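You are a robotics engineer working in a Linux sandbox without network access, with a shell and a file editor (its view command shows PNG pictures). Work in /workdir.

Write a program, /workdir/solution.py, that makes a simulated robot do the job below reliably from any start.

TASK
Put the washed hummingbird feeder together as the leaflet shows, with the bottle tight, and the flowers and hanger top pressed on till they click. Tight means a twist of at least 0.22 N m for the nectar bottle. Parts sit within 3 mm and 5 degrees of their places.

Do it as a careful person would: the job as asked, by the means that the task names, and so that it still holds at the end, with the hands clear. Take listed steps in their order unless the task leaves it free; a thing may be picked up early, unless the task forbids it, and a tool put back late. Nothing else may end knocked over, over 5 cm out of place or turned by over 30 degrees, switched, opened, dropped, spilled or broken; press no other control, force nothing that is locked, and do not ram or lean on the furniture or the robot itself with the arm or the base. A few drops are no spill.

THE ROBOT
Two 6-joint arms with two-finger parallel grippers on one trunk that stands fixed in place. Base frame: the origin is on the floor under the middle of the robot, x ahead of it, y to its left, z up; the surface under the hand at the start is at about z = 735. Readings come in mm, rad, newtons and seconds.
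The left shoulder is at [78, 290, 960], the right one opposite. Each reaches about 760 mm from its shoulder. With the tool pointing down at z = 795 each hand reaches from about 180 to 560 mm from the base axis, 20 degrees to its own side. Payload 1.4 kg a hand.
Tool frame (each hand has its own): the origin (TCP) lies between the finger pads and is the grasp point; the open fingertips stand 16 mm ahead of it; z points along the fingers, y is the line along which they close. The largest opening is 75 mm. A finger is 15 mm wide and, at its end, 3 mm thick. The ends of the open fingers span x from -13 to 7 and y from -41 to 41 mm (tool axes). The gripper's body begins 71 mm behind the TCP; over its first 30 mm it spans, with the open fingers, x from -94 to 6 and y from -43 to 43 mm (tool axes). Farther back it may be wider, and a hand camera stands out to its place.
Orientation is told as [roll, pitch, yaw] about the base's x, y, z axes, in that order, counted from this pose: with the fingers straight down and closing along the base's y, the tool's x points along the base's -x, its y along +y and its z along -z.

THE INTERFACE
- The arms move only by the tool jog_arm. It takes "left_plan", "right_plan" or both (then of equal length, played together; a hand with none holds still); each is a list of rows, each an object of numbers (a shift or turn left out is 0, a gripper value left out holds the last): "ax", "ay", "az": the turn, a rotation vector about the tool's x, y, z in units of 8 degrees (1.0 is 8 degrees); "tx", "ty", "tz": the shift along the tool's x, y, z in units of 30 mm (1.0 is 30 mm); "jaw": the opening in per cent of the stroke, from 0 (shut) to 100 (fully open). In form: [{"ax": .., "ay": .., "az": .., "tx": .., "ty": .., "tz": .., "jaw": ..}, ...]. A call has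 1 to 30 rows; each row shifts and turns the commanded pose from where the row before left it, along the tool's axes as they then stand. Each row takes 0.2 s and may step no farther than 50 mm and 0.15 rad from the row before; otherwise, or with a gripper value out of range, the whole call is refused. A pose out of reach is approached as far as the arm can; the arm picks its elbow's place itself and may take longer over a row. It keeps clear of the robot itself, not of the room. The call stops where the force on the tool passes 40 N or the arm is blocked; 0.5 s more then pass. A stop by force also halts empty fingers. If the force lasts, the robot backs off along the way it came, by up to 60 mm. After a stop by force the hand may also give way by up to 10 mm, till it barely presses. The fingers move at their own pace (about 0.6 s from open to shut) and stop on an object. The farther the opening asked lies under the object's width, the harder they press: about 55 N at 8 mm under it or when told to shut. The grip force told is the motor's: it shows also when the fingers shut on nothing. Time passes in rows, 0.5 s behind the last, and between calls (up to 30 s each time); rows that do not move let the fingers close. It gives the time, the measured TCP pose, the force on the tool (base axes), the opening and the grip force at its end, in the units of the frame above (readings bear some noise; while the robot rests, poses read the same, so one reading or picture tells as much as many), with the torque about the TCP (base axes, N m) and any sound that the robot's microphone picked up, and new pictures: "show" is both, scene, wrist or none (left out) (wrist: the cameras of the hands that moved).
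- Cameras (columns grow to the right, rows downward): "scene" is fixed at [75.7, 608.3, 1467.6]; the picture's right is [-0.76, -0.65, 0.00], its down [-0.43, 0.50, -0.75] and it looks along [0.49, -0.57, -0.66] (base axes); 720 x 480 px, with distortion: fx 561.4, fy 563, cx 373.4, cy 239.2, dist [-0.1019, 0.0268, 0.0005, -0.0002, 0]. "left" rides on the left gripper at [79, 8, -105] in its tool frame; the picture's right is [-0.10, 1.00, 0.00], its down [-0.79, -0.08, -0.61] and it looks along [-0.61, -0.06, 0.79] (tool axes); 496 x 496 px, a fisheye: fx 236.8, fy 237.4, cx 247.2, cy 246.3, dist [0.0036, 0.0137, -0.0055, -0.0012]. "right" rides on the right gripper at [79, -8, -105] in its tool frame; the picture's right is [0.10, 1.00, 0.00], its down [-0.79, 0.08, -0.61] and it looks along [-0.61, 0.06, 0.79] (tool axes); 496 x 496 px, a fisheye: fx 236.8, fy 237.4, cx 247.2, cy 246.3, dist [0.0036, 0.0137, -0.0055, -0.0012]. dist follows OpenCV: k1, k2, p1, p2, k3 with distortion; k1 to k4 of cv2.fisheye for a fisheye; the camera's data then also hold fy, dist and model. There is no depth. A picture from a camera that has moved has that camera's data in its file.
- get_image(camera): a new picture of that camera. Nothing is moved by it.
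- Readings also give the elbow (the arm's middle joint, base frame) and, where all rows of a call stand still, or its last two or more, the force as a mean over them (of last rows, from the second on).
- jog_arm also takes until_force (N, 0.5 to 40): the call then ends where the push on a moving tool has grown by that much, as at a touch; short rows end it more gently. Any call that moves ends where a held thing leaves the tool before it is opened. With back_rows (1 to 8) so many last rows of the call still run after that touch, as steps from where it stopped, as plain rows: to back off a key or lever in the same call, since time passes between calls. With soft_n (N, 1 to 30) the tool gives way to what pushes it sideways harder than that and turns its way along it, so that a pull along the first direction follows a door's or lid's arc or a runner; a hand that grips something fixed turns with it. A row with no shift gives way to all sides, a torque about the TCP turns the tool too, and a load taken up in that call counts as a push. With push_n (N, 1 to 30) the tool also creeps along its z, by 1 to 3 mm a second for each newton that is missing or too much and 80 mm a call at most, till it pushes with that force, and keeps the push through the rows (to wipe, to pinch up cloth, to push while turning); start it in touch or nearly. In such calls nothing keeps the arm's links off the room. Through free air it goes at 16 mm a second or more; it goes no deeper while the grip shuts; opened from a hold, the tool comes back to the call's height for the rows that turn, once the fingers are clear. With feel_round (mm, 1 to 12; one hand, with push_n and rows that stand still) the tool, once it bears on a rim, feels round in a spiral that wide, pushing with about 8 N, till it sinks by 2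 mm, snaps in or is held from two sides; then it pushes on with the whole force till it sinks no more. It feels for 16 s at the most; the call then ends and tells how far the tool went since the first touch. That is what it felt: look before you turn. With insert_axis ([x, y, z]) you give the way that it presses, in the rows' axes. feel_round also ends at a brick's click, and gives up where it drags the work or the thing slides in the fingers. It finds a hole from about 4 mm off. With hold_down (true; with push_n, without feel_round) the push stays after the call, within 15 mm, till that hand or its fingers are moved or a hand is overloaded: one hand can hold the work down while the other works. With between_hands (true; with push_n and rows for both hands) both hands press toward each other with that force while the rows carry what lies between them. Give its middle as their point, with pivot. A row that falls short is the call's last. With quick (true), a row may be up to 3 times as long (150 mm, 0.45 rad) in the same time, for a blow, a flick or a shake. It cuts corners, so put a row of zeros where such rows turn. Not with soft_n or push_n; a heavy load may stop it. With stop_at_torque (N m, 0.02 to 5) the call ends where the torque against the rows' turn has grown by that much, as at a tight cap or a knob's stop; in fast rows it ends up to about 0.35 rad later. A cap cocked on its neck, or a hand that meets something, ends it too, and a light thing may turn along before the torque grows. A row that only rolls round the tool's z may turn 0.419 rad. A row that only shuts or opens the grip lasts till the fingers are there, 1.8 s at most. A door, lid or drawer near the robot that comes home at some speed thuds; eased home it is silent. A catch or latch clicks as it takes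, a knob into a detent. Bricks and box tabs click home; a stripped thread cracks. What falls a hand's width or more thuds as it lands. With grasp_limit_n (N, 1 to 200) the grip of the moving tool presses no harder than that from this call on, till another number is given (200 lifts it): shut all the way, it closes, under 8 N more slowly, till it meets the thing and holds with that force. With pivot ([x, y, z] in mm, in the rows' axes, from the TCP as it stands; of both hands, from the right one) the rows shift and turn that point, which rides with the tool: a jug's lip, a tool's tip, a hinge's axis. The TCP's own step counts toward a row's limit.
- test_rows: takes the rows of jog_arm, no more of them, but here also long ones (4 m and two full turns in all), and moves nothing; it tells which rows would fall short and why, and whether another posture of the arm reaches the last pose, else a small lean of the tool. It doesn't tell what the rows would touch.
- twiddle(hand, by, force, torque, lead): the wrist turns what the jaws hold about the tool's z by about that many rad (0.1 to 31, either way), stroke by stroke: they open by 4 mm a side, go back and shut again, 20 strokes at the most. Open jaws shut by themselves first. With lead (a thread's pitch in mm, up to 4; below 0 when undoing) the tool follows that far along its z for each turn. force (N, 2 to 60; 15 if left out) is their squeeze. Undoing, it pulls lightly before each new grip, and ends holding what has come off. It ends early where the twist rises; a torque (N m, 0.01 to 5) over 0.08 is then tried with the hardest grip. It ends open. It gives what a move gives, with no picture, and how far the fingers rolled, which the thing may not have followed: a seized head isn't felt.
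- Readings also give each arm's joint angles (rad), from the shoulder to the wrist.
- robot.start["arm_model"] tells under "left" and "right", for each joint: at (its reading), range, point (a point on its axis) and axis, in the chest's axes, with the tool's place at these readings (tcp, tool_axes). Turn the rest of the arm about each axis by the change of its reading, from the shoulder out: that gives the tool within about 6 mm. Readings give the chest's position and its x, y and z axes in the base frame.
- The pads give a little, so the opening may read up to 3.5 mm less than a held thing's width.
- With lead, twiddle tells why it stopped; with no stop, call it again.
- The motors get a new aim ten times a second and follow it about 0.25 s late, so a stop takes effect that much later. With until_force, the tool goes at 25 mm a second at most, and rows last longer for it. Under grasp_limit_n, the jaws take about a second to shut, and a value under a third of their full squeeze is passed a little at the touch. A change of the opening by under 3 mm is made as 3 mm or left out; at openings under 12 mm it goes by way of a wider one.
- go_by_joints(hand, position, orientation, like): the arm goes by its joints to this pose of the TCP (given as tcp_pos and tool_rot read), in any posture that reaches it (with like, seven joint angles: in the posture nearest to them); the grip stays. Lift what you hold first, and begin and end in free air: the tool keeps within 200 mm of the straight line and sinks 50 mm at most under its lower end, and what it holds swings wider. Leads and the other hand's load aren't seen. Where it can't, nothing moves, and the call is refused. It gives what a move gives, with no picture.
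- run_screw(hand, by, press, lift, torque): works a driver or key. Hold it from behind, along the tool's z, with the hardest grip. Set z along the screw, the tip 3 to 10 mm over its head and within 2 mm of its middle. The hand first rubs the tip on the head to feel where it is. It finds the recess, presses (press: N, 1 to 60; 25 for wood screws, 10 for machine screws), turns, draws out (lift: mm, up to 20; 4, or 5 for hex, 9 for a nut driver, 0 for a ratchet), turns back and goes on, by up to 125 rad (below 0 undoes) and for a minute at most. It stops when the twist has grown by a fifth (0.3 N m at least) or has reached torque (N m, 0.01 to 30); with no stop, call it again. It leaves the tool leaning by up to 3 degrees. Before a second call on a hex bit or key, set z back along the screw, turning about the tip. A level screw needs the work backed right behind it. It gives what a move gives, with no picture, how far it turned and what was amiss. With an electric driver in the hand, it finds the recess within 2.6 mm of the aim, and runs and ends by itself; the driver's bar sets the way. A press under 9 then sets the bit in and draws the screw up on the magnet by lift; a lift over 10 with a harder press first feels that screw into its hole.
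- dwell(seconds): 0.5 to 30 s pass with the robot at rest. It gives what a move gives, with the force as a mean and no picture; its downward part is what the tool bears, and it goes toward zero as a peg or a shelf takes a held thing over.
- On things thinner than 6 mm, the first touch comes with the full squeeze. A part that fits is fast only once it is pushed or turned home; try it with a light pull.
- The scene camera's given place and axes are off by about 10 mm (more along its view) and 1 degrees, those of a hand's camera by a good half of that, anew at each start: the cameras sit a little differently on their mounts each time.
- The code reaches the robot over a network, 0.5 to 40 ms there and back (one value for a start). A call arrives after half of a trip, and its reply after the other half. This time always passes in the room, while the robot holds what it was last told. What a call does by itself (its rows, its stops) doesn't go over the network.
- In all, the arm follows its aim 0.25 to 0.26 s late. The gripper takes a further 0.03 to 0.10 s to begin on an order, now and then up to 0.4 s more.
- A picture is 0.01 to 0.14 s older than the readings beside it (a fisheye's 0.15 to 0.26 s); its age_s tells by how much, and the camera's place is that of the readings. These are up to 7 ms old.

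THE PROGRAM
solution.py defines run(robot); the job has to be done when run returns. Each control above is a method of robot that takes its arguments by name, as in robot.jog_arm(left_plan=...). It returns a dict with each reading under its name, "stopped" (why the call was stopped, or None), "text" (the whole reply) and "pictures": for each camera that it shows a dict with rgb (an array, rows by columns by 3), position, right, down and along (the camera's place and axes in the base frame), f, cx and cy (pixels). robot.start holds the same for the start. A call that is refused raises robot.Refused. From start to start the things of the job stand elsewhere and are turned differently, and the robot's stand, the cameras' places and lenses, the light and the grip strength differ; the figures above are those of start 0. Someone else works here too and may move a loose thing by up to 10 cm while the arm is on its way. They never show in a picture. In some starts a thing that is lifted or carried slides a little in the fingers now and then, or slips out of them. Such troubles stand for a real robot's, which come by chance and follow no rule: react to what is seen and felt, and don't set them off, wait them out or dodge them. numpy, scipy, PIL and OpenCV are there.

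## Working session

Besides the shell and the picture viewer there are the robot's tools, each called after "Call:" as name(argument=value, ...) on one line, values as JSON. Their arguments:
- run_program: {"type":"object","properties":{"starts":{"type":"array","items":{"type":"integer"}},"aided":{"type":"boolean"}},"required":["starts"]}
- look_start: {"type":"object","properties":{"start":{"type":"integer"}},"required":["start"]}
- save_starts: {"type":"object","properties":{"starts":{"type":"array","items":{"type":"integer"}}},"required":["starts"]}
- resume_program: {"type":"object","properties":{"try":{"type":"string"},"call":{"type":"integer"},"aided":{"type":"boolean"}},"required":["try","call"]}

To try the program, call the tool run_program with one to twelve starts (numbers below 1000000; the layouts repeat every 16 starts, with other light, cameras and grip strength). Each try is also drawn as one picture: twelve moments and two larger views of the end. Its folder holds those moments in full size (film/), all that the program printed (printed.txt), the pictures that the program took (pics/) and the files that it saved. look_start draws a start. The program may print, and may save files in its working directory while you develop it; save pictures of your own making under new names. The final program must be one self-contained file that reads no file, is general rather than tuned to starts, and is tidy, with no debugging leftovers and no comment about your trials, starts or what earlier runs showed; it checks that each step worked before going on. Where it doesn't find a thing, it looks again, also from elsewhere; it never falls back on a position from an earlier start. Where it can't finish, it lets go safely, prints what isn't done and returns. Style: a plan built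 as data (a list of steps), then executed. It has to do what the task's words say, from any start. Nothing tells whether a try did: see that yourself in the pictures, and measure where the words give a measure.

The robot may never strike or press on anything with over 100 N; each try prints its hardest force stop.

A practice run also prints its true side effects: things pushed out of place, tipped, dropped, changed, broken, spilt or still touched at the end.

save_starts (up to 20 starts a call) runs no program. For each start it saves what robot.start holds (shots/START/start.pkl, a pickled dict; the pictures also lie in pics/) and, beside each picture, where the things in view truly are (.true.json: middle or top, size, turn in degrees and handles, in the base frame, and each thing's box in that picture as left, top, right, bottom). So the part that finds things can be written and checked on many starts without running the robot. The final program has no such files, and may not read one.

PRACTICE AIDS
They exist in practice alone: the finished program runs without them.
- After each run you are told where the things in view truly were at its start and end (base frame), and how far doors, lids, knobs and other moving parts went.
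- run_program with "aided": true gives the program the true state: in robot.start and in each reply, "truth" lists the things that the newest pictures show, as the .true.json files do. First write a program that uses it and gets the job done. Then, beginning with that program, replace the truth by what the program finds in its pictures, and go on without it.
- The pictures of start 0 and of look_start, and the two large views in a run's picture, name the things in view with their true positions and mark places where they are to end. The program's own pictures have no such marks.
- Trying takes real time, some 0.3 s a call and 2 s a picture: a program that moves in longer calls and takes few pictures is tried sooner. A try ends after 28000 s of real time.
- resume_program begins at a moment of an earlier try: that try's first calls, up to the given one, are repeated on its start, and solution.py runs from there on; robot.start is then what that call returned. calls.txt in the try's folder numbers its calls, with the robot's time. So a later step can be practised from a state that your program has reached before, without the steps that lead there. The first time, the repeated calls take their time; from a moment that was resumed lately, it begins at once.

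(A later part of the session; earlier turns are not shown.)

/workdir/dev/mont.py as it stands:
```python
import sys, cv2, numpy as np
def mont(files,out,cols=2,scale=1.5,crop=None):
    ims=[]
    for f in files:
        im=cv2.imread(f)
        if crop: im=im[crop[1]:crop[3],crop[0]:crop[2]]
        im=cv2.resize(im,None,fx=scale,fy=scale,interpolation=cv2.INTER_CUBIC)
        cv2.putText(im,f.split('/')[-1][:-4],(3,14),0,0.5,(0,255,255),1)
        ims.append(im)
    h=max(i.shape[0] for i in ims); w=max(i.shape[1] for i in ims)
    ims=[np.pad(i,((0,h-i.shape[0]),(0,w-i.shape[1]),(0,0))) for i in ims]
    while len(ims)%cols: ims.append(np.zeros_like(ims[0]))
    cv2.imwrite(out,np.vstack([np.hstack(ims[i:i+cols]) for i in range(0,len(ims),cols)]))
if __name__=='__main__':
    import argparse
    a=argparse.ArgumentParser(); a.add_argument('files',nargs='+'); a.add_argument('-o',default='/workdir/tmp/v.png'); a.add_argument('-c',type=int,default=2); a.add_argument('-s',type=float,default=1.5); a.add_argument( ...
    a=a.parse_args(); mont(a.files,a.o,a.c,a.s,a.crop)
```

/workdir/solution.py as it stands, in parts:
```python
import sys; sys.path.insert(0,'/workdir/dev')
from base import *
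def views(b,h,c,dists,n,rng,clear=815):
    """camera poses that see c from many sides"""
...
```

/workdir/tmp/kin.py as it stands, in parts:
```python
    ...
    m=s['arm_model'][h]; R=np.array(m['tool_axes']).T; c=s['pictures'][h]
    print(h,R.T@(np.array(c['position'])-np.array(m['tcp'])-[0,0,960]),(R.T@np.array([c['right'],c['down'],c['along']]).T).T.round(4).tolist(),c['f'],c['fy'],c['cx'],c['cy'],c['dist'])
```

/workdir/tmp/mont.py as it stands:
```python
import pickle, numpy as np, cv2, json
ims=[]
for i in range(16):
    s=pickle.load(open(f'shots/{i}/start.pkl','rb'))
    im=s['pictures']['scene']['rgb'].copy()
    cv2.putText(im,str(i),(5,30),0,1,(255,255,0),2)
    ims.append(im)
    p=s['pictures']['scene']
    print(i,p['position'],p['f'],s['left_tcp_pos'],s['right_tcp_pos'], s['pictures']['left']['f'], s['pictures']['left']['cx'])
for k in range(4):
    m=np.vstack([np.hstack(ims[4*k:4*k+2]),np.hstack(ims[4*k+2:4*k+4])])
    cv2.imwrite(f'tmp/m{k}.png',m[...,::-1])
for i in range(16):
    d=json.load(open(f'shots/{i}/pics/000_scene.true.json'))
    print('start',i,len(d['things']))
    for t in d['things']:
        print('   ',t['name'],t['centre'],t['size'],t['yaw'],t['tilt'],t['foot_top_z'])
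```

View /workdir/tmp/v.png

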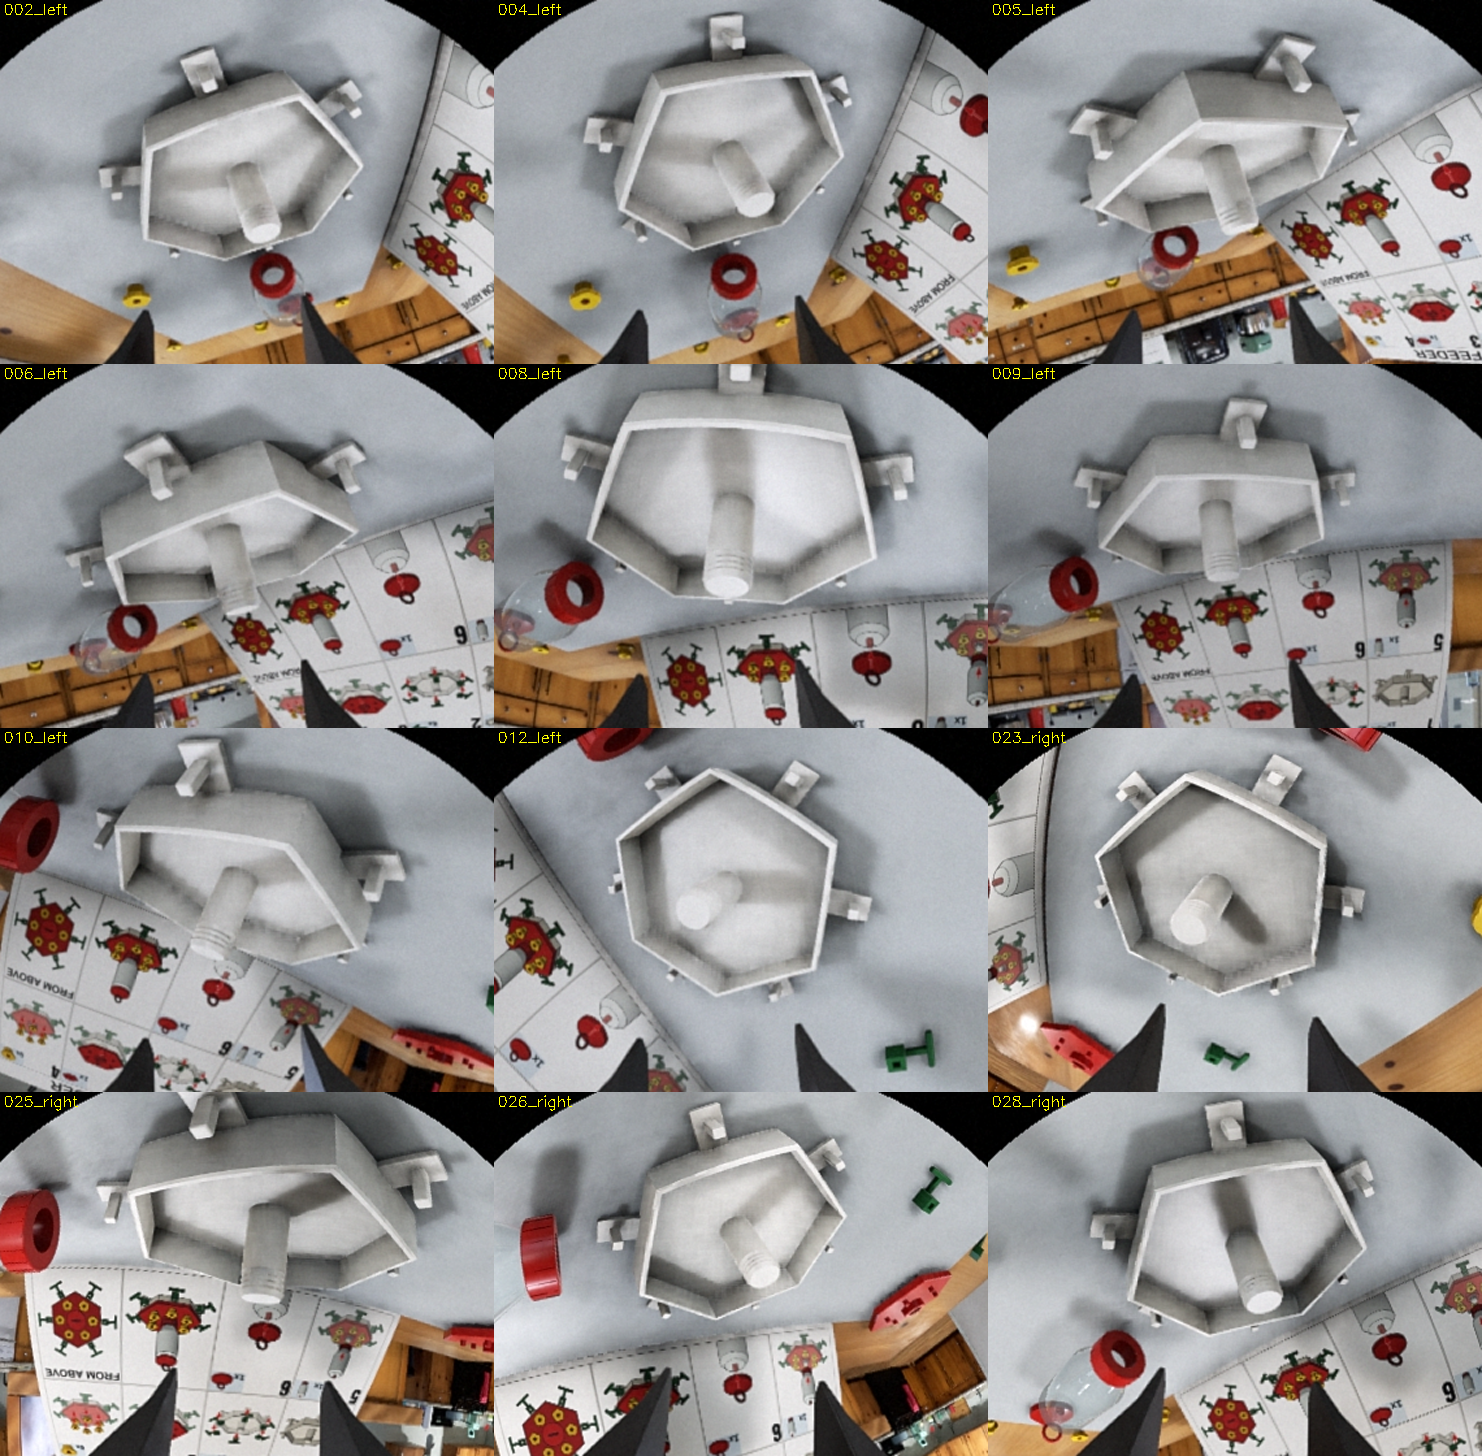

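View /workdir/tmp/v2.png

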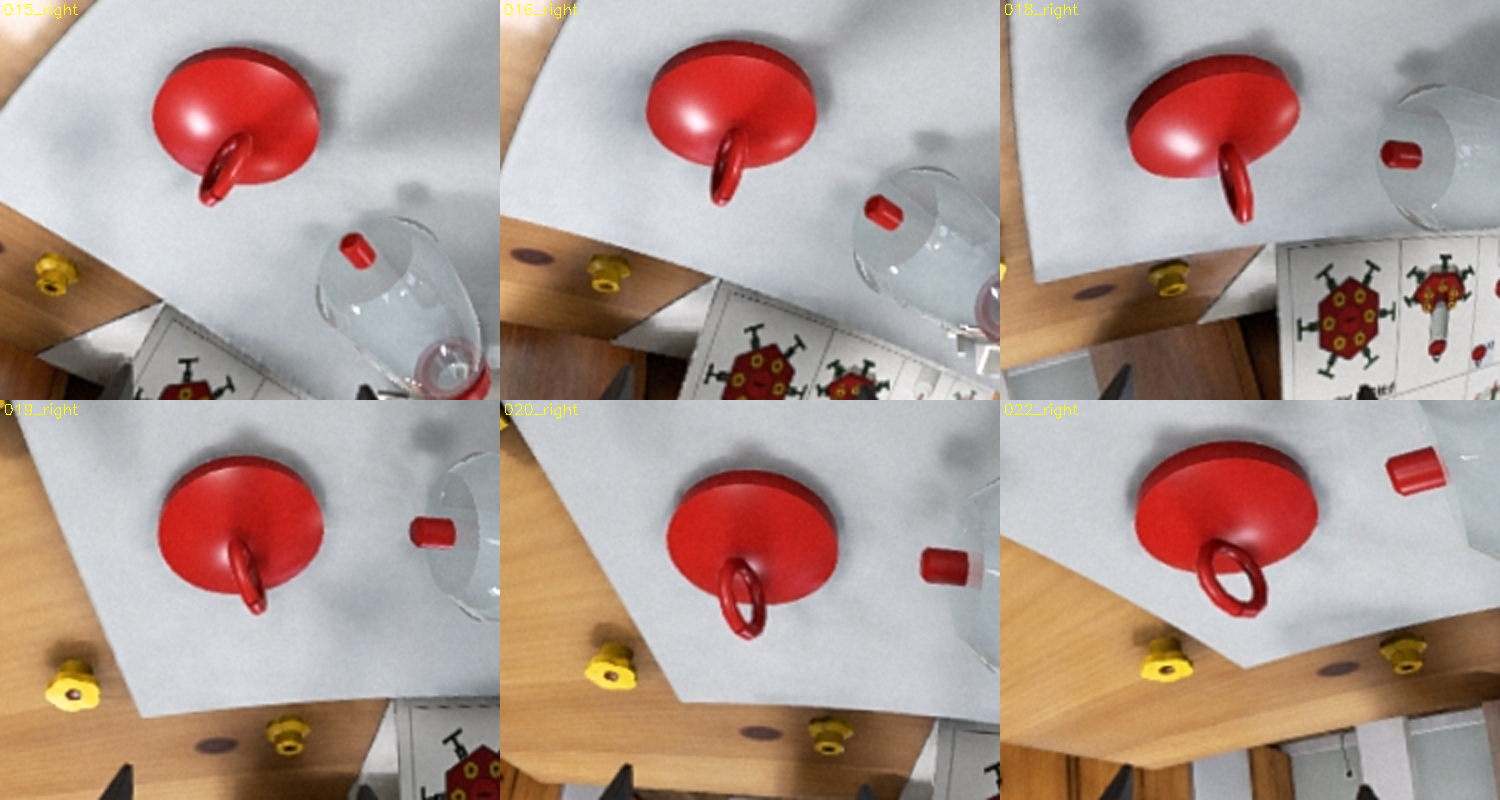

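```bash
cd /workdir; mkdir -p dev/src; cat > dev/src/a_geom.py <<'E'
import itertools
from collections import namedtuple

import cv2
import numpy as np
from scipy.spatial import ConvexHull
from scipy.spatial.transform import Rotation

# ---------------------------------------------------------------------------
# Frames (4 x 4 matrices, millimetres)
# ---------------------------------------------------------------------------

rad = np.radians
norm = np.linalg.norm
X, Y, Z = np.eye(3)


def frame(R=None, p=(0, 0, 0)):
    T = np.eye(4)
    T[:3, 3] = p
    if R is not None:
        T[:3, :3] = R
    return T


def shift(*p):
    return frame(None, p[0] if len(p) == 1 else p)


def rot(v):
    return cv2.Rodrigues(np.asarray(v, float))[0]


def turn(v):
    return frame(rot(v))


def rotvec(R):
    return Rotation.from_matrix(R[:3, :3]).as_rotvec()


def inv(T):
    return frame(T[:3, :3].T, -T[:3, :3].T @ T[:3, 3])


def apply(T, p):
    return np.asarray(p, float) @ T[:3, :3].T + T[:3, 3]


def unit(v):
    return v / np.maximum(norm(v, axis=-1, keepdims=True), 1e-12)


def angle(a, b):
    return np.degrees(np.arccos(np.clip(unit(a) @ unit(b), -1, 1)))


def swing(a, b):
    """The shortest rotation that takes direction a to direction b."""
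    axis = np.cross(a, b)
    if norm(axis) < 1e-9:
        axis = np.cross(a, [0.6, 0.48, 0.64])
    return rot(unit(axis) * rad(angle(a, b)))


def nudge(T, d):
    """T shifted by d[:3] and turned about its own origin by d[3:]."""
    return frame(rot(d[3:]) @ T[:3, :3], T[:3, 3] + d[:3])


def gap(A, B):
    """The nudge that takes A to B."""
    return np.r_[B[:3, 3] - A[:3, 3], rotvec(B[:3, :3] @ A[:3, :3].T)]


def spread(mm, deg, R=None):
    """Covariance of a nudge, from its deviations along and about the axes R."""
    s = np.r_[np.broadcast_to(mm, 3), rad(np.broadcast_to(deg, 3))]
    B = np.kron(np.eye(2), np.eye(3) if R is None else R[:3, :3])
    return B @ np.diag(s ** 2) @ B.T


# ---------------------------------------------------------------------------
# Shapes: unions of convex solids, with the edges that show in a picture
# ---------------------------------------------------------------------------

WHITE, GREEN, YELLOW, RED, BLACK, CLEAR = range(6)


def ring(r, z, n=24, phase=0.0, at=(0, 0)):
    a = phase + np.arange(n) * 2 * np.pi / n
    return np.c_[at[0] + r * np.cos(a), at[1] + r * np.sin(a), np.full(n, z)]


def lathe(profile, n=24, phase=0.0, at=(0, 0)):
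    return np.vstack([ring(r, z, n, phase, at) for r, z in profile])


def box(xs, ys, zs):
    return np.array(list(itertools.product(xs, ys, zs)), float)


def around(n, corners):
    return [apply(turn(Z * 2 * np.pi * k / n), corners) for k in range(n)]


class Solid:
    """A convex body: the hull of its corners."""

    def __init__(self, corners):
        self.corners = corners
        self.hull = ConvexHull(corners)
        _, first = np.unique(self.hull.equations.round(4) + 0.0, axis=0, return_index=True)
        self.planes = self.hull.equations[first]
        self.middle = (corners.min(0) + corners.max(0)) / 2
        self.radius = norm(corners - self.middle, axis=1).max()

    def distance(self, p):
        """How far points lie outside (a lower bound); negative inside."""
        return (p @ self.planes[:, :3].T + self.planes[:, 3]).max(-1)

    def crossed(self, eye, p, grow):
        """Whether the sight lines from eye to the points pass through the body."""
        at_eye = self.planes[:, :3] @ eye + self.planes[:, 3] - grow
        rate = (p - eye) @ self.planes[:, :3].T
        t = -at_eye / np.where(abs(rate) < 1e-9, 1e-9, rate)
        entry = np.where(rate < 0, t, 0).max(1)
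        return entry < np.minimum(np.where(rate >= 0, t, 1).min(1), 1)

    def edges(self):
        """(end, end, normal, normal) for each edge between two faces."""
        hull = self.hull
        for f, (corners, others) in enumerate(zip(hull.simplices, hull.neighbors)):
            for k, g in enumerate(others):
                n1, n2 = hull.equations[f, :3], hull.equations[g, :3]
                if f < g and n1 @ n2 < 0.9998:
                    yield *self.corners[np.delete(corners, k)], n1, n2


EDGE = np.dtype([("p", float, 3), ("along", float, 3), ("n1", float, 3), ("n2", float, 3),
                 ("colour", int), ("sharp", bool), ("hole", bool)])


class Shape:
    """Solids as (corners, colour); holes as (outline, normal of the face that they open on)."""

    def __init__(self, solids, holes=(), step=2.0):
        self.solids = [Solid(corners) for corners, _ in solids]
        self.colours = [colour for _, colour in solids]
        rows = []
        for solid, colour in zip(self.solids, self.colours):
            for a, b, n1, n2 in solid.edges():
                rows += [(p, unit(b - a), n1, n2, colour, n1 @ n2 < 0.6, False) for p in self.dots(a, b, step)]
        edges = np.array(rows, EDGE)
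        free = np.ones(len(edges), bool)
        for solid in self.solids:
            for n in (edges["n1"], edges["n2"]):
                free &= solid.distance(edges["p"] + 0.2 * n) > 0.01
        rows = []
        for outline, n in holes:
            for a, b in zip(outline, np.roll(outline, 1, 0)):
                outward = unit((a + b) / 2 - outline.mean(0))
                rows += [(p, unit(b - a), n, -outward, WHITE, True, True) for p in self.dots(a, b, step)]
        self.edges = np.concatenate([edges[free], np.array(rows, EDGE)])
        self.corners = np.vstack([s.corners for s in self.solids])
        self.middle = (self.corners.min(0) + self.corners.max(0)) / 2
        self.radius = norm(self.corners - self.middle, axis=1).max()

    @staticmethod
    def dots(a, b, step):
        n = max(1, int(norm(b - a) / step))
        return [a + (b - a) * (k + 0.5) / n for k in range(n)]

    def hides(self, eye, p, grow=-0.15):
        """Which points the shape hides from the eye (all in the shape's frame)."""
        hidden = np.zeros(len(p), bool)
        rays = unit(p - eye)
        for solid, colour in zip(self.solids, self.colours):
            to = solid.middle - eye
            near = np.flatnonzero(~hidden & (to @ to - (rays @ to) ** 2 < (solid.radius + grow + 1) ** 2))
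            if len(near) and colour != CLEAR:
                hidden[near] = solid.crossed(eye, p[near], grow)
        return hidden

    def distance(self, p):
        return np.min([s.distance(p) for s in self.solids], axis=0)
E
cat > dev/src/c_vision.py <<'E'
from a_geom import *  # dev
# ---------------------------------------------------------------------------
# Pictures, and fitting a shape's edges to them
# ---------------------------------------------------------------------------

# Rows: brightness, and mixes of r, g, b that stand out on green, yellow and red plastic.
CHANNELS = np.array([[0.3, 0.5, 0.2], [-1, 1, 0], [-0.5, 1, -0.5], [1, -1, 0]], np.float32)

Fit = namedtuple("Fit", "pose cov score count")


class View:
    """A picture and the pose of its camera (x right, y down, z ahead)."""

    def __init__(self, picture, pose):
        self.rgb = np.asarray(picture["rgb"])
        self.pose = pose
        self.focal = np.array([picture["f"], picture.get("fy", picture["f"])])
        self.centre = np.array([picture["cx"], picture["cy"]])
        self.dist = np.array(picture["dist"], float)
        self.fisheye = picture["model"] == "fisheye"
        self.screens = []  # (shape, pose, margin) of what stands in the way
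        smooth = cv2.GaussianBlur(self.rgb.astype(np.float32), (0, 0), 0.6) @ CHANNELS.T
        self.slopes = [cv2.Scharr(smooth, cv2.CV_32F, *d) / 32 for d in ((1, 0), (0, 1))]
        self.light = cv2.GaussianBlur(smooth[..., 0], (0, 0), 3) + 40

    def project(self, p):
        q = apply(inv(self.pose), p)
        r = np.maximum(norm(q[..., :2], axis=-1, keepdims=True), 1e-9)
        k = self.dist
        if self.fisheye:
            a = np.minimum(np.arctan2(r, q[..., 2:]), 1.5)
            bent = a * np.polyval([k[3], k[2], k[1], k[0], 1], a * a)
        else:
            a = np.minimum(r / np.maximum(q[..., 2:], 1e-6), 1.5)
            bent = a * np.polyval([k[4], k[1], k[0], 1], a * a)
        return q[..., :2] / r * bent * self.focal + self.centre

    def rays(self, uv):
        uv = np.asarray(uv, float).reshape(-1, 1, 2)
        K = np.array([[self.focal[0], 0, self.centre[0]], [0, self.focal[1], self.centre[1]], [0, 0, 1]])
        flat = (cv2.fisheye.undistortPoints if self.fisheye else cv2.undistortPoints)(uv, K, self.dist)
        return unit(np.c_[flat[:, 0], np.ones(len(uv))]) @ self.pose[:3, :3].T

    def on_level(self, uv, z):
        """Where the sight lines through pixels meet the height z."""
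        rays, eye = self.rays(uv), self.pose[:3, 3]
        return eye + rays * (z - eye[2]) / np.minimum(rays[:, 2:], -1e-3)

    def inside(self, uv):
        height, width = self.rgb.shape[:2]
        ok = (uv > 3).all(-1) & (uv[..., 0] < width - 4) & (uv[..., 1] < height - 4)
        return ok & (norm(uv - self.centre, axis=-1) < 258) if self.fisheye else ok

    def sees(self, p):
        ok = self.inside(self.project(p))
        for shape, pose, margin in self.screens:
            back = inv(pose)
            ok[ok] = ~shape.hides(apply(back, self.pose[:3, 3]), apply(back, p[ok]), margin)
        return ok

    def sample(self, image, uv):
        uv = uv.astype(np.float32)
        return cv2.remap(image, uv[..., 0], uv[..., 1], cv2.INTER_LINEAR, borderMode=cv2.BORDER_REPLICATE)


class Outline:
    """The edge points of a shape that a view shows, and how they move with the shape."""

    def __init__(self, view, shape, pose, most=400):
        eye = apply(inv(pose), view.pose[:3, 3])
        e = shape.edges
        sight = unit(eye - e["p"])
        c1, c2 = (sight * e["n1"]).sum(1), (sight * e["n2"]).sum(1)
        rim = (c1 > 0) != (c2 > 0)
        crease = e["sharp"] & (np.minimum(c1, c2) > 0.12)
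        index = np.flatnonzero(np.where(e["hole"], c1 > 0.2, rim | crease))
        index = index[view.sees(apply(pose, e["p"][index]))]
        index = index[~shape.hides(eye, e["p"][index])]
        if len(index) > most:
            index = index[np.linspace(0, len(index) - 1, most).astype(int)]
        e, c1, c2, rim = e[index], c1[index], c2[index], rim[index]
        self.view, self.index, self.edges, self.rim = view, index, e, rim & ~e["hole"]
        # "face" is the visible (else the upper) face; the picture normal points off it.
        up1, up2 = e["n1"] @ pose[2, :3], e["n2"] @ pose[2, :3]
        first = (e["hole"] | np.where(rim, c1 > 0, up1 > up2))[:, None]
        face, other = np.where(first, e["n1"], e["n2"]), np.where(first, e["n2"], e["n1"])
        off = unit(other - face * (other * face).sum(1, keepdims=True))
        outward = np.where(self.rim[:, None], face + other, off) @ pose[:3, :3].T
        self.lit = e["hole"] | (e["sharp"] & (e["colour"] == WHITE) & (face @ pose[2, :3] > 0.8))
        p = apply(pose, e["p"])
        self.uv = view.project(p)
        slope = np.stack([view.project(p + 0.01 * d) - self.uv for d in np.eye(3)], -1) / 0.01
        self.along = unit(np.einsum("nij,nj->ni", slope, e["along"] @ pose[:3, :3].T))
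        self.normal = self.along[:, ::-1] * [1, -1]
        self.normal *= np.where(np.einsum("ni,nij,nj->n", self.normal, slope, outward) < 0, -1, 1)[:, None]
        pull = np.einsum("ni,nij->nj", self.normal, slope)
        self.J = np.c_[pull, np.cross(p - pose[:3, 3], pull)]

    def evidence(self, offsets):
        """How much the picture looks like each edge, at offsets along its normal."""
        view, colour = self.view, self.edges["colour"]
        uv = self.uv[:, None] + offsets[None, :, None] * self.normal[:, None]
        gx, gy = (sum(view.sample(g, uv + d * self.along[:, None]) for d in (-1, 0, 1)) / 3 for g in view.slopes)
        across = gx * self.normal[:, :1, None] + gy * self.normal[:, 1:, None]
        lengthwise = gx * self.along[:, :1, None] + gy * self.along[:, 1:, None]
        light = view.sample(view.light, uv)
        bright = across[..., 0]
        bright = np.where(self.lit[:, None], -bright, abs(bright))
        bright = np.where((colour == BLACK)[:, None] & self.rim[:, None], across[..., 0], bright)
        bright = np.maximum(bright - 0.5 * abs(lengthwise[..., 0]), 0)
        rows, tinted = np.arange(len(colour)), np.isin(colour, (GREEN, YELLOW, RED))
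        channel = np.where(tinted, colour, 0)
        tint = -across[rows, :, channel] - 0.5 * abs(lengthwise[rows, :, channel])
        mixed = np.maximum(tint + 0.4 * bright, 0)
        strength = np.where((tinted & self.rim)[:, None], mixed, np.where(tinted[:, None], 0.7, 1) * bright)
        return strength / light


def find_peaks(strength, offsets):
    """Sub-pixel places and weights of the local maxima along each profile."""
    a, b, c = strength[:, :-2], strength[:, 1:-1], strength[:, 2:]
    peak = (b > a) & (b >= c)
    place = offsets[1:-1] + (offsets[1] - offsets[0]) * 0.5 * (a - c) / np.minimum(a - 2 * b + c, -1e-9) * peak
    return place, peak * b ** 2 / (b ** 2 + 0.02 ** 2) * (b / (b + 0.05) + 0.6) / 1.4


def fit_shape(views, shape, pose, cov, start=None, search=True):
    """The pose near (pose, cov) at which the shape's edges best match the views."""
    prior, weight = pose, np.linalg.inv(cov)
    pose = prior if start is None else start
    rng = np.random.default_rng(0)
    stages = ([2.5, 0.9] if search else []) + [None, None, None]
    for blur, stage in zip((2.0, 1.2, 1.5, 0.8, 0.6)[-len(stages):], stages):
        outlines = [o for o in (Outline(v, shape, pose) for v in views) if len(o.uv)]
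        if sum(len(o.uv) for o in outlines) < 12:
            return Fit(prior, cov, 0.0, 0)
        J = np.vstack([o.J for o in outlines])
        sigma = np.sqrt(np.einsum("ni,ij,nj->n", J, cov, J))
        reach = np.ceil(np.clip(stage * np.percentile(sigma, 80), 4, 32)) if stage else 4
        offsets = np.arange(-reach, reach + 0.1, 0.5)
        place, mass = find_peaks(np.vstack([o.evidence(offsets) for o in outlines]), offsets)
        away = gap(prior, pose)
        if stage:
            step = vote(J, mass, offsets[1:-1], cov * (stage / 2.5) ** 2, weight, away, blur, rng)
        else:
            step = np.zeros(6)
            for _ in range(4):
                miss = place - (J @ step)[:, None]
                like = mass * np.exp(-0.5 * (miss / blur) ** 2)
                best = like.argmax(1)[:, None]
                w, target = (np.take_along_axis(a, best, 1)[:, 0] for a in (like, place))
                info = (J.T * w) @ J / EDGE_NOISE ** 2 + weight
                step = np.linalg.solve(info, (J.T * w) @ target / EDGE_NOISE ** 2 - weight @ away)
        pose = nudge(pose, step)
    return Fit(pose, np.linalg.inv(info), float(w.mean()), len(w))


EDGE_NOISE = 0.7  # px; neighbouring edge points err together


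def vote(J, mass, offsets, cov, weight, away, blur, rng, tries=1500):
    """Random search for the nudge that lays most edge points on picture edges."""
    keep = np.linspace(0, len(J) - 1, min(len(J), 200)).astype(int)
    J, mass = J[keep].astype(np.float32), mass[keep]
    middle, rows = np.zeros(6), np.arange(len(J))
    for width in (2.0 * blur, 1.5 * blur, 1.2 * blur, blur, 0.8 * blur):
        field = np.zeros(mass.shape, np.float32)
        for k in range(-int(5 * width), int(5 * width) + 1):
            lo, hi = max(k, 0), mass.shape[1] + min(k, 0)
            if hi > lo:
                field[:, lo:hi] = np.maximum(field[:, lo:hi], mass[:, lo - k:hi - k] * np.exp(-0.125 * (k / width) ** 2))
        field[:, [0, -1]] = 0
        steps = np.vstack([middle, rng.multivariate_normal(middle, cov, tries, method="eigh")])
        cells = np.clip(np.rint((steps.astype(np.float32) @ J.T - offsets[0]) * 2), 0, len(offsets) - 1).astype(int)
        total = steps + away
        score = field[rows, cells].mean(1) - 0.004 * ((total @ weight) * total).sum(1)
        best = steps[np.argsort(-score)[:30]]
        middle = best[0]
        cov = (best - middle).T @ (best - middle) / len(best) * 0.7 + cov * 0.03
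    return middle
E
cat > dev/src/b_parts.py <<'E'
from a_geom import *  # dev
HEX = 1 / np.cos(np.pi / 6)
def dish_shape(D):
    out, inn = D['apo'], D['apo']-D['wall']
    wall = np.array([[r, s * r * np.tan(np.pi / 6), z] for r in (inn, out) for s in (-1, 1) for z in (0, D['h'])])
    solids = [lathe([(inn * HEX, 0), (inn * HEX, D['floor'])], 6, np.pi / 6), lathe([(D['post'], D['floor']), (D['post'], D['top']-1), (D['post']-1, D['top'])])]
    solids += around(6, wall) + around(6, box((out, 90), (-D['tw'], D['tw']), (0, D['th'])))
    solids += around(6, box((D['pr'] - D['pw'], D['pr'] + D['pw']), (-D['pw'], D['pw']), (D['th'], D['ph'])))
    return Shape([(s, WHITE) for s in solids], step=2.5)
def cover_shape(D):
    solids=[lathe([(69*HEX,0),(69*HEX,D['h']-D['ch']),((69-D['ch'])*HEX,D['h'])],6,np.pi/6), lathe([(D['cr'],D['h']),(D['cr'],D['top'])],32)]
    solids+=around(6,lathe([(D['pw'],D['h']),(D['pw'],D['ph']-.8),(D['pw']-.8,D['ph'])],16,at=(D['pr'],0)))
    return Shape([(s,RED) for s in solids],[(ring(D['hole'],D['top']),Z)],step=2.5)
def perch_shape(D):
    b=D['b']
    bar=apply(shift(D['bx'],0,D['bz'])@turn(X*np.pi/2),lathe([(D['br']-.8,-19),(D['br'],-18.2),(D['br'],18.2),(D['br']-.8,19)],16))
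    solids=[box((-b,b),(-b,b),(0,D['h'])),box((b,D['bx']),(-D['sw'],D['sw']),(D['s0'],D['s1'])),bar]
    return Shape([(s,GREEN) for s in solids],[(ring(D['hole']*2**.5,z,4,np.pi/4),n) for z,n in ((D['h'],Z),(0,-Z))],step=1.2)
def flower_shape(D):
    solids=[lathe([(D['r'],0),(D['r'],D['z0'])])]+around(5,lathe([(D['pr'],D['z0']),(D['pr'],D['z1'])],24,at=(14.5-D['pr'],0)))
    return Shape([(s,YELLOW) for s in solids],[(ring(D['hole'],0,16),-Z),(ring(D['eye'],D['z1']+D['ez'],16),Z)],step=1.2)
def bottle_shape(D):
    solids=[(lathe([(D['nr'],0),(D['nr'],D['nh'])],32),RED),(lathe([(D['pr'],D['z3']),(D['pr'],133),(D['pr']-1,134)],16),RED),
      (lathe([(D['r0'],D['nh']),(27,D['z1']),(27,D['z2']),(D['r3'],D['z3'])],32),CLEAR)]
    return Shape(solids,[(ring(D['hole'],0),-Z)])
def hanger_shape(D):
    solids=[lathe([(27,0),(27,D['h']),(D['r1'],D['z1']),(D['r2'],D['z2'])],40)]
    tube=lambda a: apply(shift(0,0,D['rz'])@turn(Y*a)@shift(D['R'],0,0),ring(D['t'],0,12))
    solids+=[np.vstack([tube(k*np.pi/6),tube((k+1)*np.pi/6)]) for k in range(12)]
    return Shape([(s,RED) for s in solids],step=1.5)
DIMS={'nectar dish':(dish_shape,dict(apo=65,wall=3.5,h=26,floor=3,post=10,top=53,tw=8,th=4,pr=80,pw=3,ph=20)),
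'feeder cover':(cover_shape,dict(h=10,ch=1,cr=18,top=22,pw=3.5,ph=18,pr=46,hole=11)),
'perch':(perch_shape,dict(b=8,h=15,bx=29,bz=3,br=3,sw=2.5,s0=.5,s1=5,hole=3.4)),
'feeding flower':(flower_shape,dict(r=8.5,z0=10,z1=15,pr=8,hole=4,eye=4,ez=.3)),
'nectar bottle':(bottle_shape,dict(nr=20,nh=15,pr=4,z3=122,r0=17,z1=36,z2=112,r3=19,hole=10.5)),
'hanger top':(hanger_shape,dict(h=7,r1=18,z1=14,r2=5,z2=20,rz=31,R=10,t=2))}
E
cat > dev/dbg.py <<'E'
import sys; sys.path[:0]=['/workdir/dev/src','/workdir/dev']
import numpy as np, cv2, pickle, glob
def draw(view,items,scale=4,box=None,pad=15,size=None,label=''):
    """items: (shape,pose[,colour]); returns BGR crop with outlines"""
    from c_vision import Outline
    outs=[(Outline(view,it[0],it[1],2000),it[2] if len(it)>2 else (255,0,255)) for it in items]
    if box is None:
        uv=np.vstack([o.uv for o,_ in outs]+[np.zeros((0,2))])
        if len(uv)==0: uv=np.array([[0,0],[495,495.]])
        box=np.r_[np.maximum(uv.min(0)-pad,0),np.minimum(uv.max(0)+pad,np.array(view.rgb.shape[1::-1]))].astype(int)
    if size: scale=min(size[0]/(box[2]-box[0]),size[1]/(box[3]-box[1]))
    im=cv2.resize(view.rgb[box[1]:box[3],box[0]:box[2],::-1],None,fx=scale,fy=scale,interpolation=cv2.INTER_CUBIC)
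    for o,c in outs:
        for u in o.uv:
            cv2.circle(im,tuple(np.rint(((u-box[:2]+.5)*scale-.5)*16).astype(int).tolist()),14,c,-1,cv2.LINE_AA,4)
    cv2.putText(im,label,(3,14),0,0.5,(0,0,0),3); cv2.putText(im,label,(3,14),0,0.5,(0,255,255),1)
    return im
def grid(ims,cols,out='/workdir/tmp/v.png'):
    h=max(i.shape[0] for i in ims); w=max(i.shape[1] for i in ims)
    ims=[np.pad(i,((0,h-i.shape[0]),(0,w-i.shape[1]),(0,0))) for i in ims]
    while len(ims)%cols: ims.append(np.zeros_like(ims[0]))
    cv2.imwrite(out,np.vstack([np.hstack(ims[i:i+cols]) for i in range(0,len(ims),cols)]))
def campose(p):
    T=np.eye(4); R=np.array([p['right'],p['down'],p['along']]).T; u,_,v=np.linalg.svd(R); T[:3,:3]=u@v; T[:3,3]=p['position']; return T
E
cat > tmp/fit1.py <<'E'
import sys; sys.path[:0]=['/workdir/dev']
from dbg import *
from c_vision import *
from b_parts import *
import time
name=sys.argv[1]; run=sys.argv[2]; ids=eval(sys.argv[3])
f,D=DIMS[name]; sh=f(D); print(len(sh.edges))
ims=[]
for i in ids:
    d=pickle.load(open(f'runs/{run}/log{i:03d}.pkl','rb'))
    h,p=list(d['pictures'].items())[0]; v=View(p,campose(p))
    t=min([t for t in d['truth'] if t['name']==name],key=lambda t:norm(v.project(np.array(t['centre']))-[248,120])+0.5*norm(np.array(t['centre'])-v.pose[:3,3]))
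    T=shift(t['centre'])@turn(Z*rad(t['yaw']))@shift(-sh.middle)
    t0=time.time(); F=fit_shape([v],sh,T,spread(10,4)); 
    print(i,h,round(time.time()-t0,2),round(F.score,2),F.count,gap(T,F.pose)[:3].round(1),np.degrees(gap(T,F.pose)[3:]).round(1))
    ims.append(draw(v,[(sh,T,(255,255,0)),(sh,F.pose)],size=(500,380),label=str(i)))
grid(ims,3)
E
python3 tmp/fit1.py 'nectar dish' 005_start7 '[1,2,3,4,5,7,8,15,17]'
```

```text
1650
1 left 0.05 0.61 400 [ -0.8 -13.9   9.2] [-0.1 -4.1 -3.6]
2 left 0.05 0.62 400 [  0.7 -19.4  10.1] [ 0.5 -3.9 -3.6]
3 left 0.05 0.45 400 [  2.5 -13.3  13.3] [ 1.4 -4.6 -2. ]
4 left 0.05 0.14 400 [ -0.2 -12.2  -6.2] [ 3.4 -2.6 -4.8]
5 left 0.05 0.64 400 [ 10.4 -11.9  12.1] [ 1.4 -3.2 -3. ]
7 left 0.05 0.45 400 [ 9.2 -4.1 15.7] [ 2.7 -1.8 -2. ]
8 left 0.05 0.64 400 [11.5 -0.   7.4] [ 1.1 -2.5 -4. ]
15 right 0.05 0.62 400 [ 5.  22.4  3.1] [ 1.2 -4.7  2.5]
17 right 0.05 0.58 400 [14.1 12.3  1.2] [-1.1 -3.6  1.7]
```

View /workdir/tmp/v.png

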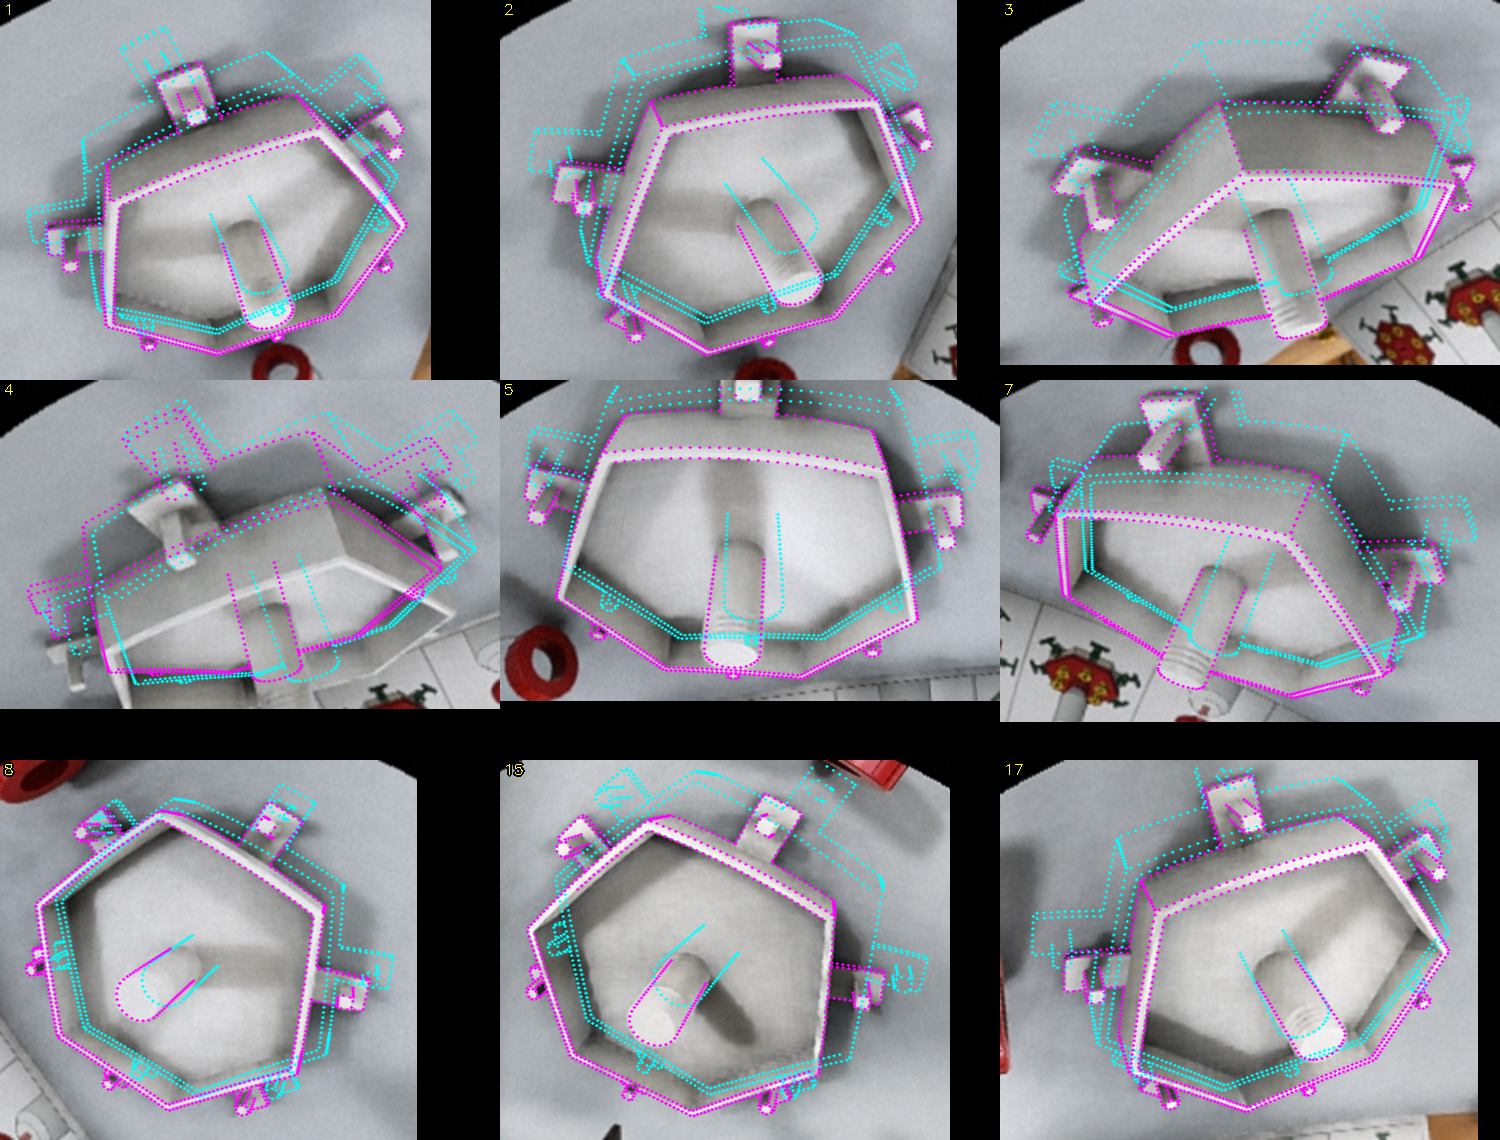

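```bash
cd /workdir; cat > dev/dimfit.py <<'E'
from dbg import *
from c_vision import *
from scipy.spatial import cKDTree
def dimfit(f,D,obs,fixed=(),iters=6,blur0=1.5,sig=2.0,verbose=True):
    """obs: list of [view,pose,cov]; refines dims D and poses"""
    rng=np.random.default_rng(0)
    D={k:v+(0 if k in fixed else rng.normal()*1e-2) for k,v in D.items()}; keys=[k for k in D if k not in fixed]; D0=dict(D)
    for it in range(iters):
        sh=f(D); key=lambda s:np.c_[s.edges['p'],(s.edges['n1']+s.edges['n2'])]
        dP=[]
        for k in keys:
            s2=f({**D,k:D[k]+1e-4}); d,j=cKDTree(key(s2)).query(key(sh))
            dP.append(np.where((d<2e-3)[:,None],(s2.edges['p'][j]-sh.edges['p'])/1e-4,0))
        dP=np.stack(dP,-1); n=len(keys)
        A=np.eye(n)/sig**2; b=-np.array([D[k]-D0[k] for k in keys])/sig**2; blur=max(.6,blur0*.75**it); sc=[]
        for ob in obs:
            v,T,cov=ob[:3]
            F=fit_shape([v],sh,T,cov,start=ob[3] if len(ob)>3 else None,search=False); ob[3:]=[F.pose]; sc.append(F.score)
            o=Outline(v,sh,F.pose,1500); off=np.arange(-5,5.1,.5); place,mass=find_peaks(o.evidence(off),off)
            like=mass*np.exp(-.5*(place/blur/1.5)**2); best=like.argmax(1); r=np.arange(len(best)); w=like[r,best]; t=place[r,best]
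            Jd=np.einsum('ni,ij,njk->nk',o.J[:,:3],F.pose[:3,:3],dP[o.index]); W=np.linalg.inv(cov)
            w=w/.49; App=(o.J.T*w)@o.J+W; Apd=(o.J.T*w)@Jd; bp=(o.J.T*w)@t-W@gap(T,F.pose)
            A+=(Jd.T*w)@Jd-Apd.T@np.linalg.solve(App,Apd); b+=(Jd.T*w)@t-Apd.T@np.linalg.solve(App,bp)
        s=np.linalg.solve(A,b)
        for k,x in zip(keys,s): D[k]+=x
    sd=np.sqrt(np.diag(np.linalg.inv(A)))
    if verbose: print('scores',np.round(sc,2)); print({k:f'{D[k]:.2f}~{x:.2f}' for k,x in zip(keys,sd)})
    return D
def multi(v,sh,T,cov,n=12,seed=0):
    rng=np.random.default_rng(seed)
    fs=[fit_shape([v],sh,T,cov,start=nudge(T,rng.multivariate_normal(np.zeros(6),cov)*(k>0))) for k in range(n)]
    return max(fs,key=lambda f:f.score)
E
cat > tmp/fit2.py <<'E'
import sys; sys.path[:0]=['/workdir/dev']
from dimfit import *
from b_parts import *
name=sys.argv[1]; run=sys.argv[2]; ids=eval(sys.argv[3]); fixed=sys.argv[4:]
f,D=DIMS[name]; sh=f(D)
obs=[]
for i in ids:
    d=pickle.load(open(f'runs/{run}/log{i:03d}.pkl','rb'))
    h,p=list(d['pictures'].items())[0]; v=View(p,campose(p))
    t=min([t for t in d['truth'] if t['name']==name],key=lambda t:norm(v.project(np.array(t['centre']))-[248,120])+0.5*norm(np.array(t['centre'])-v.pose[:3,3]))
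    Ts=[shift(t['centre'])@turn(Z*rad(t['yaw']+a))@turn(X*rad(t['tilt']))@shift(-sh.middle) for a in {'perch':[0],'feeding flower':[0,24,48],'nectar bottle':[0,90,180,270],'hanger top':[0,90]}.get(name,[0])]
    cov=spread(12,4)
    F,T=max([(multi(v,sh,T,cov,16),T) for T in Ts],key=lambda x:x[0].score)
    print(i,h,round(F.score,2),F.count,gap(T,F.pose)[:3].round(1),np.degrees(gap(T,F.pose)[3:]).round(1))
    obs.append([v,T,cov,F.pose])
D=dimfit(f,D,obs,fixed,iters=10); sh=f(D); print('size',np.ptp(sh.corners,axis=0),sh.middle)
pickle.dump(D,open(f'tmp/dims_{name}.pkl','wb'))
grid([draw(o[0],[(sh,o[3])],size=(480,340),pad=6,label=str(i)) for i,o in list(zip(ids,obs))[:int(len(ids) if len(ids)<=6 else 6)]],3,f'tmp/fit_{name.split()[-1]}.png')
E
python3 tmp/fit2.py 'nectar dish' 005_start7 '[1,2,3,4,5,6,7,8,15,16,17,18]'; python3 tmp/fit2.py 'feeder cover' 004_start3 '[7,8,9,10,11,12]'; python3 tmp/fit2.py 'perch' 004_start3 '[1,2,3,4,5,6]';  python3 tmp/fit2.py 'feeding flower' 004_start3 '[21,22,24,26,27,29,23,25,28,30]'; python3 tmp/fit2.py 'nectar bottle' 004_start3 '[31,32,33,34,35,36,37]';  python3 tmp/fit2.py 'hanger top' 005_start7 '[9,10,11,12,13,14]'; python3 dev/mont.py tmp/fit_{perch,flower}.png -c 1 -s 1;  python3 dev/mont.py tmp/fit_{cover,bottle,top}.png -c 1 -s .8 -o tmp/v2.png
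```

```text
1 left 0.61 400 [ -0.8 -13.9   9.2] [-0.1 -4.1 -3.6]
2 left 0.62 400 [  0.7 -19.4  10.1] [ 0.5 -3.9 -3.6]
3 left 0.46 400 [  2.5 -13.3  13.3] [ 1.4 -4.6 -2. ]
4 left 0.47 400 [  3.4 -16.4  14.7] [ 2.  -3.6 -2.1]
5 left 0.64 400 [ 10.4 -11.9  12.1] [ 1.4 -3.2 -3. ]
6 left 0.47 400 [  7.5 -13.4  15.6] [ 2.3 -2.5 -2.2]
7 left 0.45 400 [ 9.2 -4.1 15.7] [ 2.7 -1.8 -2. ]
8 left 0.64 400 [11.5 -0.   7.4] [ 1.1 -2.5 -4. ]
15 right 0.63 400 [ 5.  22.4  3.1] [ 1.1 -4.7  2.5]
16 right 0.52 400 [10.5 12.8 10.9] [-1.  -2.6  0.4]
17 right 0.58 400 [14.1 12.3  1.2] [-1.1 -3.6  1.7]
18 right 0.62 400 [10.   8.1  2.9] [-0.5 -1.7  1.9]
scores [0.64 0.67 0.51 0.52 0.68 0.52 0.51 0.65 0.66 0.59 0.63 0.69]
{'apo': '65.17~0.03', 'wall': '3.50~0.02', 'h': '24.87~0.05', 'floor': '3.00~2.00', 'post': '10.90~0.03', 'top': '52.20~0.08', 'tw': '7.91~0.02', 'th': '2.87~0.06', 'pr': '80.04~0.04', 'pw': '2.79~0.02', 'ph': '19.09~0.06'}
size [180.         163.79215142  52.20319693] [ 0.          0.         26.10159846]
7 left 0.63 327 [ 0.8 -1.8  8.2] [-0.4 -0.8 -2.5]
8 left 0.59 284 [1.1 5.2 6.3] [ 0.1 -1.5 -1.7]
9 left 0.66 338 [-3.4  4.2  5.3] [ 1.  -1.6 -1.5]
10 left 0.62 339 [-6.5 -3.9  4.3] [ 1.2 -0.3 -1.5]
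11 left 0.61 313 [-3.9 -1.1  7.1] [ 0.8 -1.  -1.8]
12 left 0.62 340 [-2.9 -5.9  6.3] [ 0.7  0.2 -1.7]
scores [0.74 0.7  0.74 0.68 0.74 0.67]
{'h': '10.27~0.22', 'ch': '1.32~0.20', 'cr': '19.12~0.05', 'top': '22.04~0.13', 'pw': '3.97~0.04', 'ph': '17.90~0.16', 'pr': '47.20~0.06', 'hole': '11.60~0.04'}
size [138.         159.3486743   22.03944878] [ 0.          0.         11.01972439]
1 left 0.56 244 [3.  1.7 3.3] [-2.4 -0.6 -2.7]
2 left 0.68 218 [-4.1  1.3  4.1] [ 1.   0.2 -2.2]
3 left 0.61 216 [-2.9  5.8  2.7] [ 0.4 -0.7 -3.1]
4 left 0.6 241 [-6.2 -1.8  4.1] [ 1.9  0.7 -1.2]
5 left 0.69 223 [-1.8  2.7  4.6] [-0.8  0.9 -2.1]
6 left 0.64 249 [-4.2 -2.2  4.4] [ 0.8 -0.  -1.9]
scores [0.71 0.8  0.74 0.71 0.81 0.79]
{'b': '7.93~0.03', 'h': '14.99~0.08', 'bx': '29.92~0.11', 'bz': '2.85~0.12', 'br': '3.24~0.02', 'sw': '2.74~0.03', 's0': '0.17~0.10', 's1': '4.67~0.09', 'hole': '3.50~0.04'}
size [41.09204668 38.         15.37684245] [12.61408447  0.          7.29708086]
21 right 0.63 89 [ 7.3 -1.8  0.4] [-2.2 -3.6  9.6]
22 right 0.49 100 [ 3.6 -6.   4.6] [-5.  -3.3  5.6]
24 right 0.51 98 [ 1.  -2.9  5.3] [-4.3 -1.8  6.1]
26 right 0.45 101 [-4.3 -1.7  4.5] [-3.5  1.4  5.9]
27 right 0.46 117 [ -0.9 -10.6   4.9] [-3.8 -3.6 -1.8]
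29 right 0.46 117 [-6.5  1.   9.2] [-5.1 -1.6 -0.7]
23 right 0.63 84 [ 1.2 -3.5  2.2] [-3.6 -2.7  8.8]
25 right 0.59 91 [-2.9 -4.6  2.8] [-3.4  0.6  7.2]
28 right 0.46 115 [-4.5 -4.4  8.3] [-6.  -2.5 -5.3]
30 right 0.44 117 [-6.8 -8.5  5.3] [-6.3 -0.8 -0. ]
scores [0.69 0.61 0.65 0.52 0.65 0.64 0.71 0.68 0.65 0.63]
{'r': '8.87~0.04', 'z0': '11.81~0.07', 'z1': '16.31~0.08', 'pr': '8.24~0.11', 'hole': '4.25~0.06', 'eye': '4.42~0.04', 'ez': '-0.19~0.07'}
size [27.7598163  28.36490364 16.30790312] [0.62009185 0.         8.15395156]
31 right 0.36 197 [29.2 13.3 21.2] [ 0.8 -0.4  4.3]
32 right 0.42 227 [ 6.9 -0.7  3.7] [-2.4 -3.1  3.2]
33 right 0.32 207 [ 6.8  4.6 14.3] [-7.3 -7.1  1.3]
34 right 0.42 227 [ 6.7 -4.2 10.7] [-3.8 -4.3  0.7]
35 right 0.35 204 [-0.9 31.9 22. ] [1.  2.3 6.7]
36 right 0.42 211 [2.4 0.9 7.1] [-2.5 -5.2  3.2]
37 right 0.36 217 [ 0.6 12.4  8.3] [-2.6  1.5  2.8]
scores [0.43 0.5  0.46 0.51 0.27 0.53 0.5 ]
{'nr': '21.02~0.04', 'nh': '15.04~0.07', 'pr': '4.72~0.07', 'z3': '122.30~0.13', 'r0': '15.99~0.14', 'z1': '36.75~0.25', 'z2': '112.17~0.24', 'r3': '20.39~0.12', 'hole': '11.46~0.11'}
size [ 54.  54. 134.] [ 0.  0. 67.]
9 right 0.54 222 [12.3  6.9  4.4] [-0.8 -5.2  1. ]
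10 right 0.56 218 [13.5  2.5  5. ] [-1.4 -5.4  1.2]
11 right 0.51 225 [13.4 -0.   4.1] [-2.4 -4.8 -0.3]
12 right 0.62 216 [12.9  0.7  2.3] [-2.7 -4.5  2.6]
13 right 0.51 235 [11.3  0.3  4. ] [-3.5 -3.7  3. ]
14 right 0.5 230 [11.6 -5.8  5.6] [-4.2 -3.5  5. ]
scores [0.6  0.67 0.69 0.64 0.6  0.63]
{'h': '7.33~0.10', 'r1': '17.65~1.67', 'z1': '13.42~1.07', 'r2': '5.00~2.00', 'z2': '19.99~2.00', 'rz': '29.51~0.14', 'R': '9.56~0.07', 't': '2.17~0.03'}
size [54.         54.         41.23505747] [ 0.          0.         20.61752873]
```

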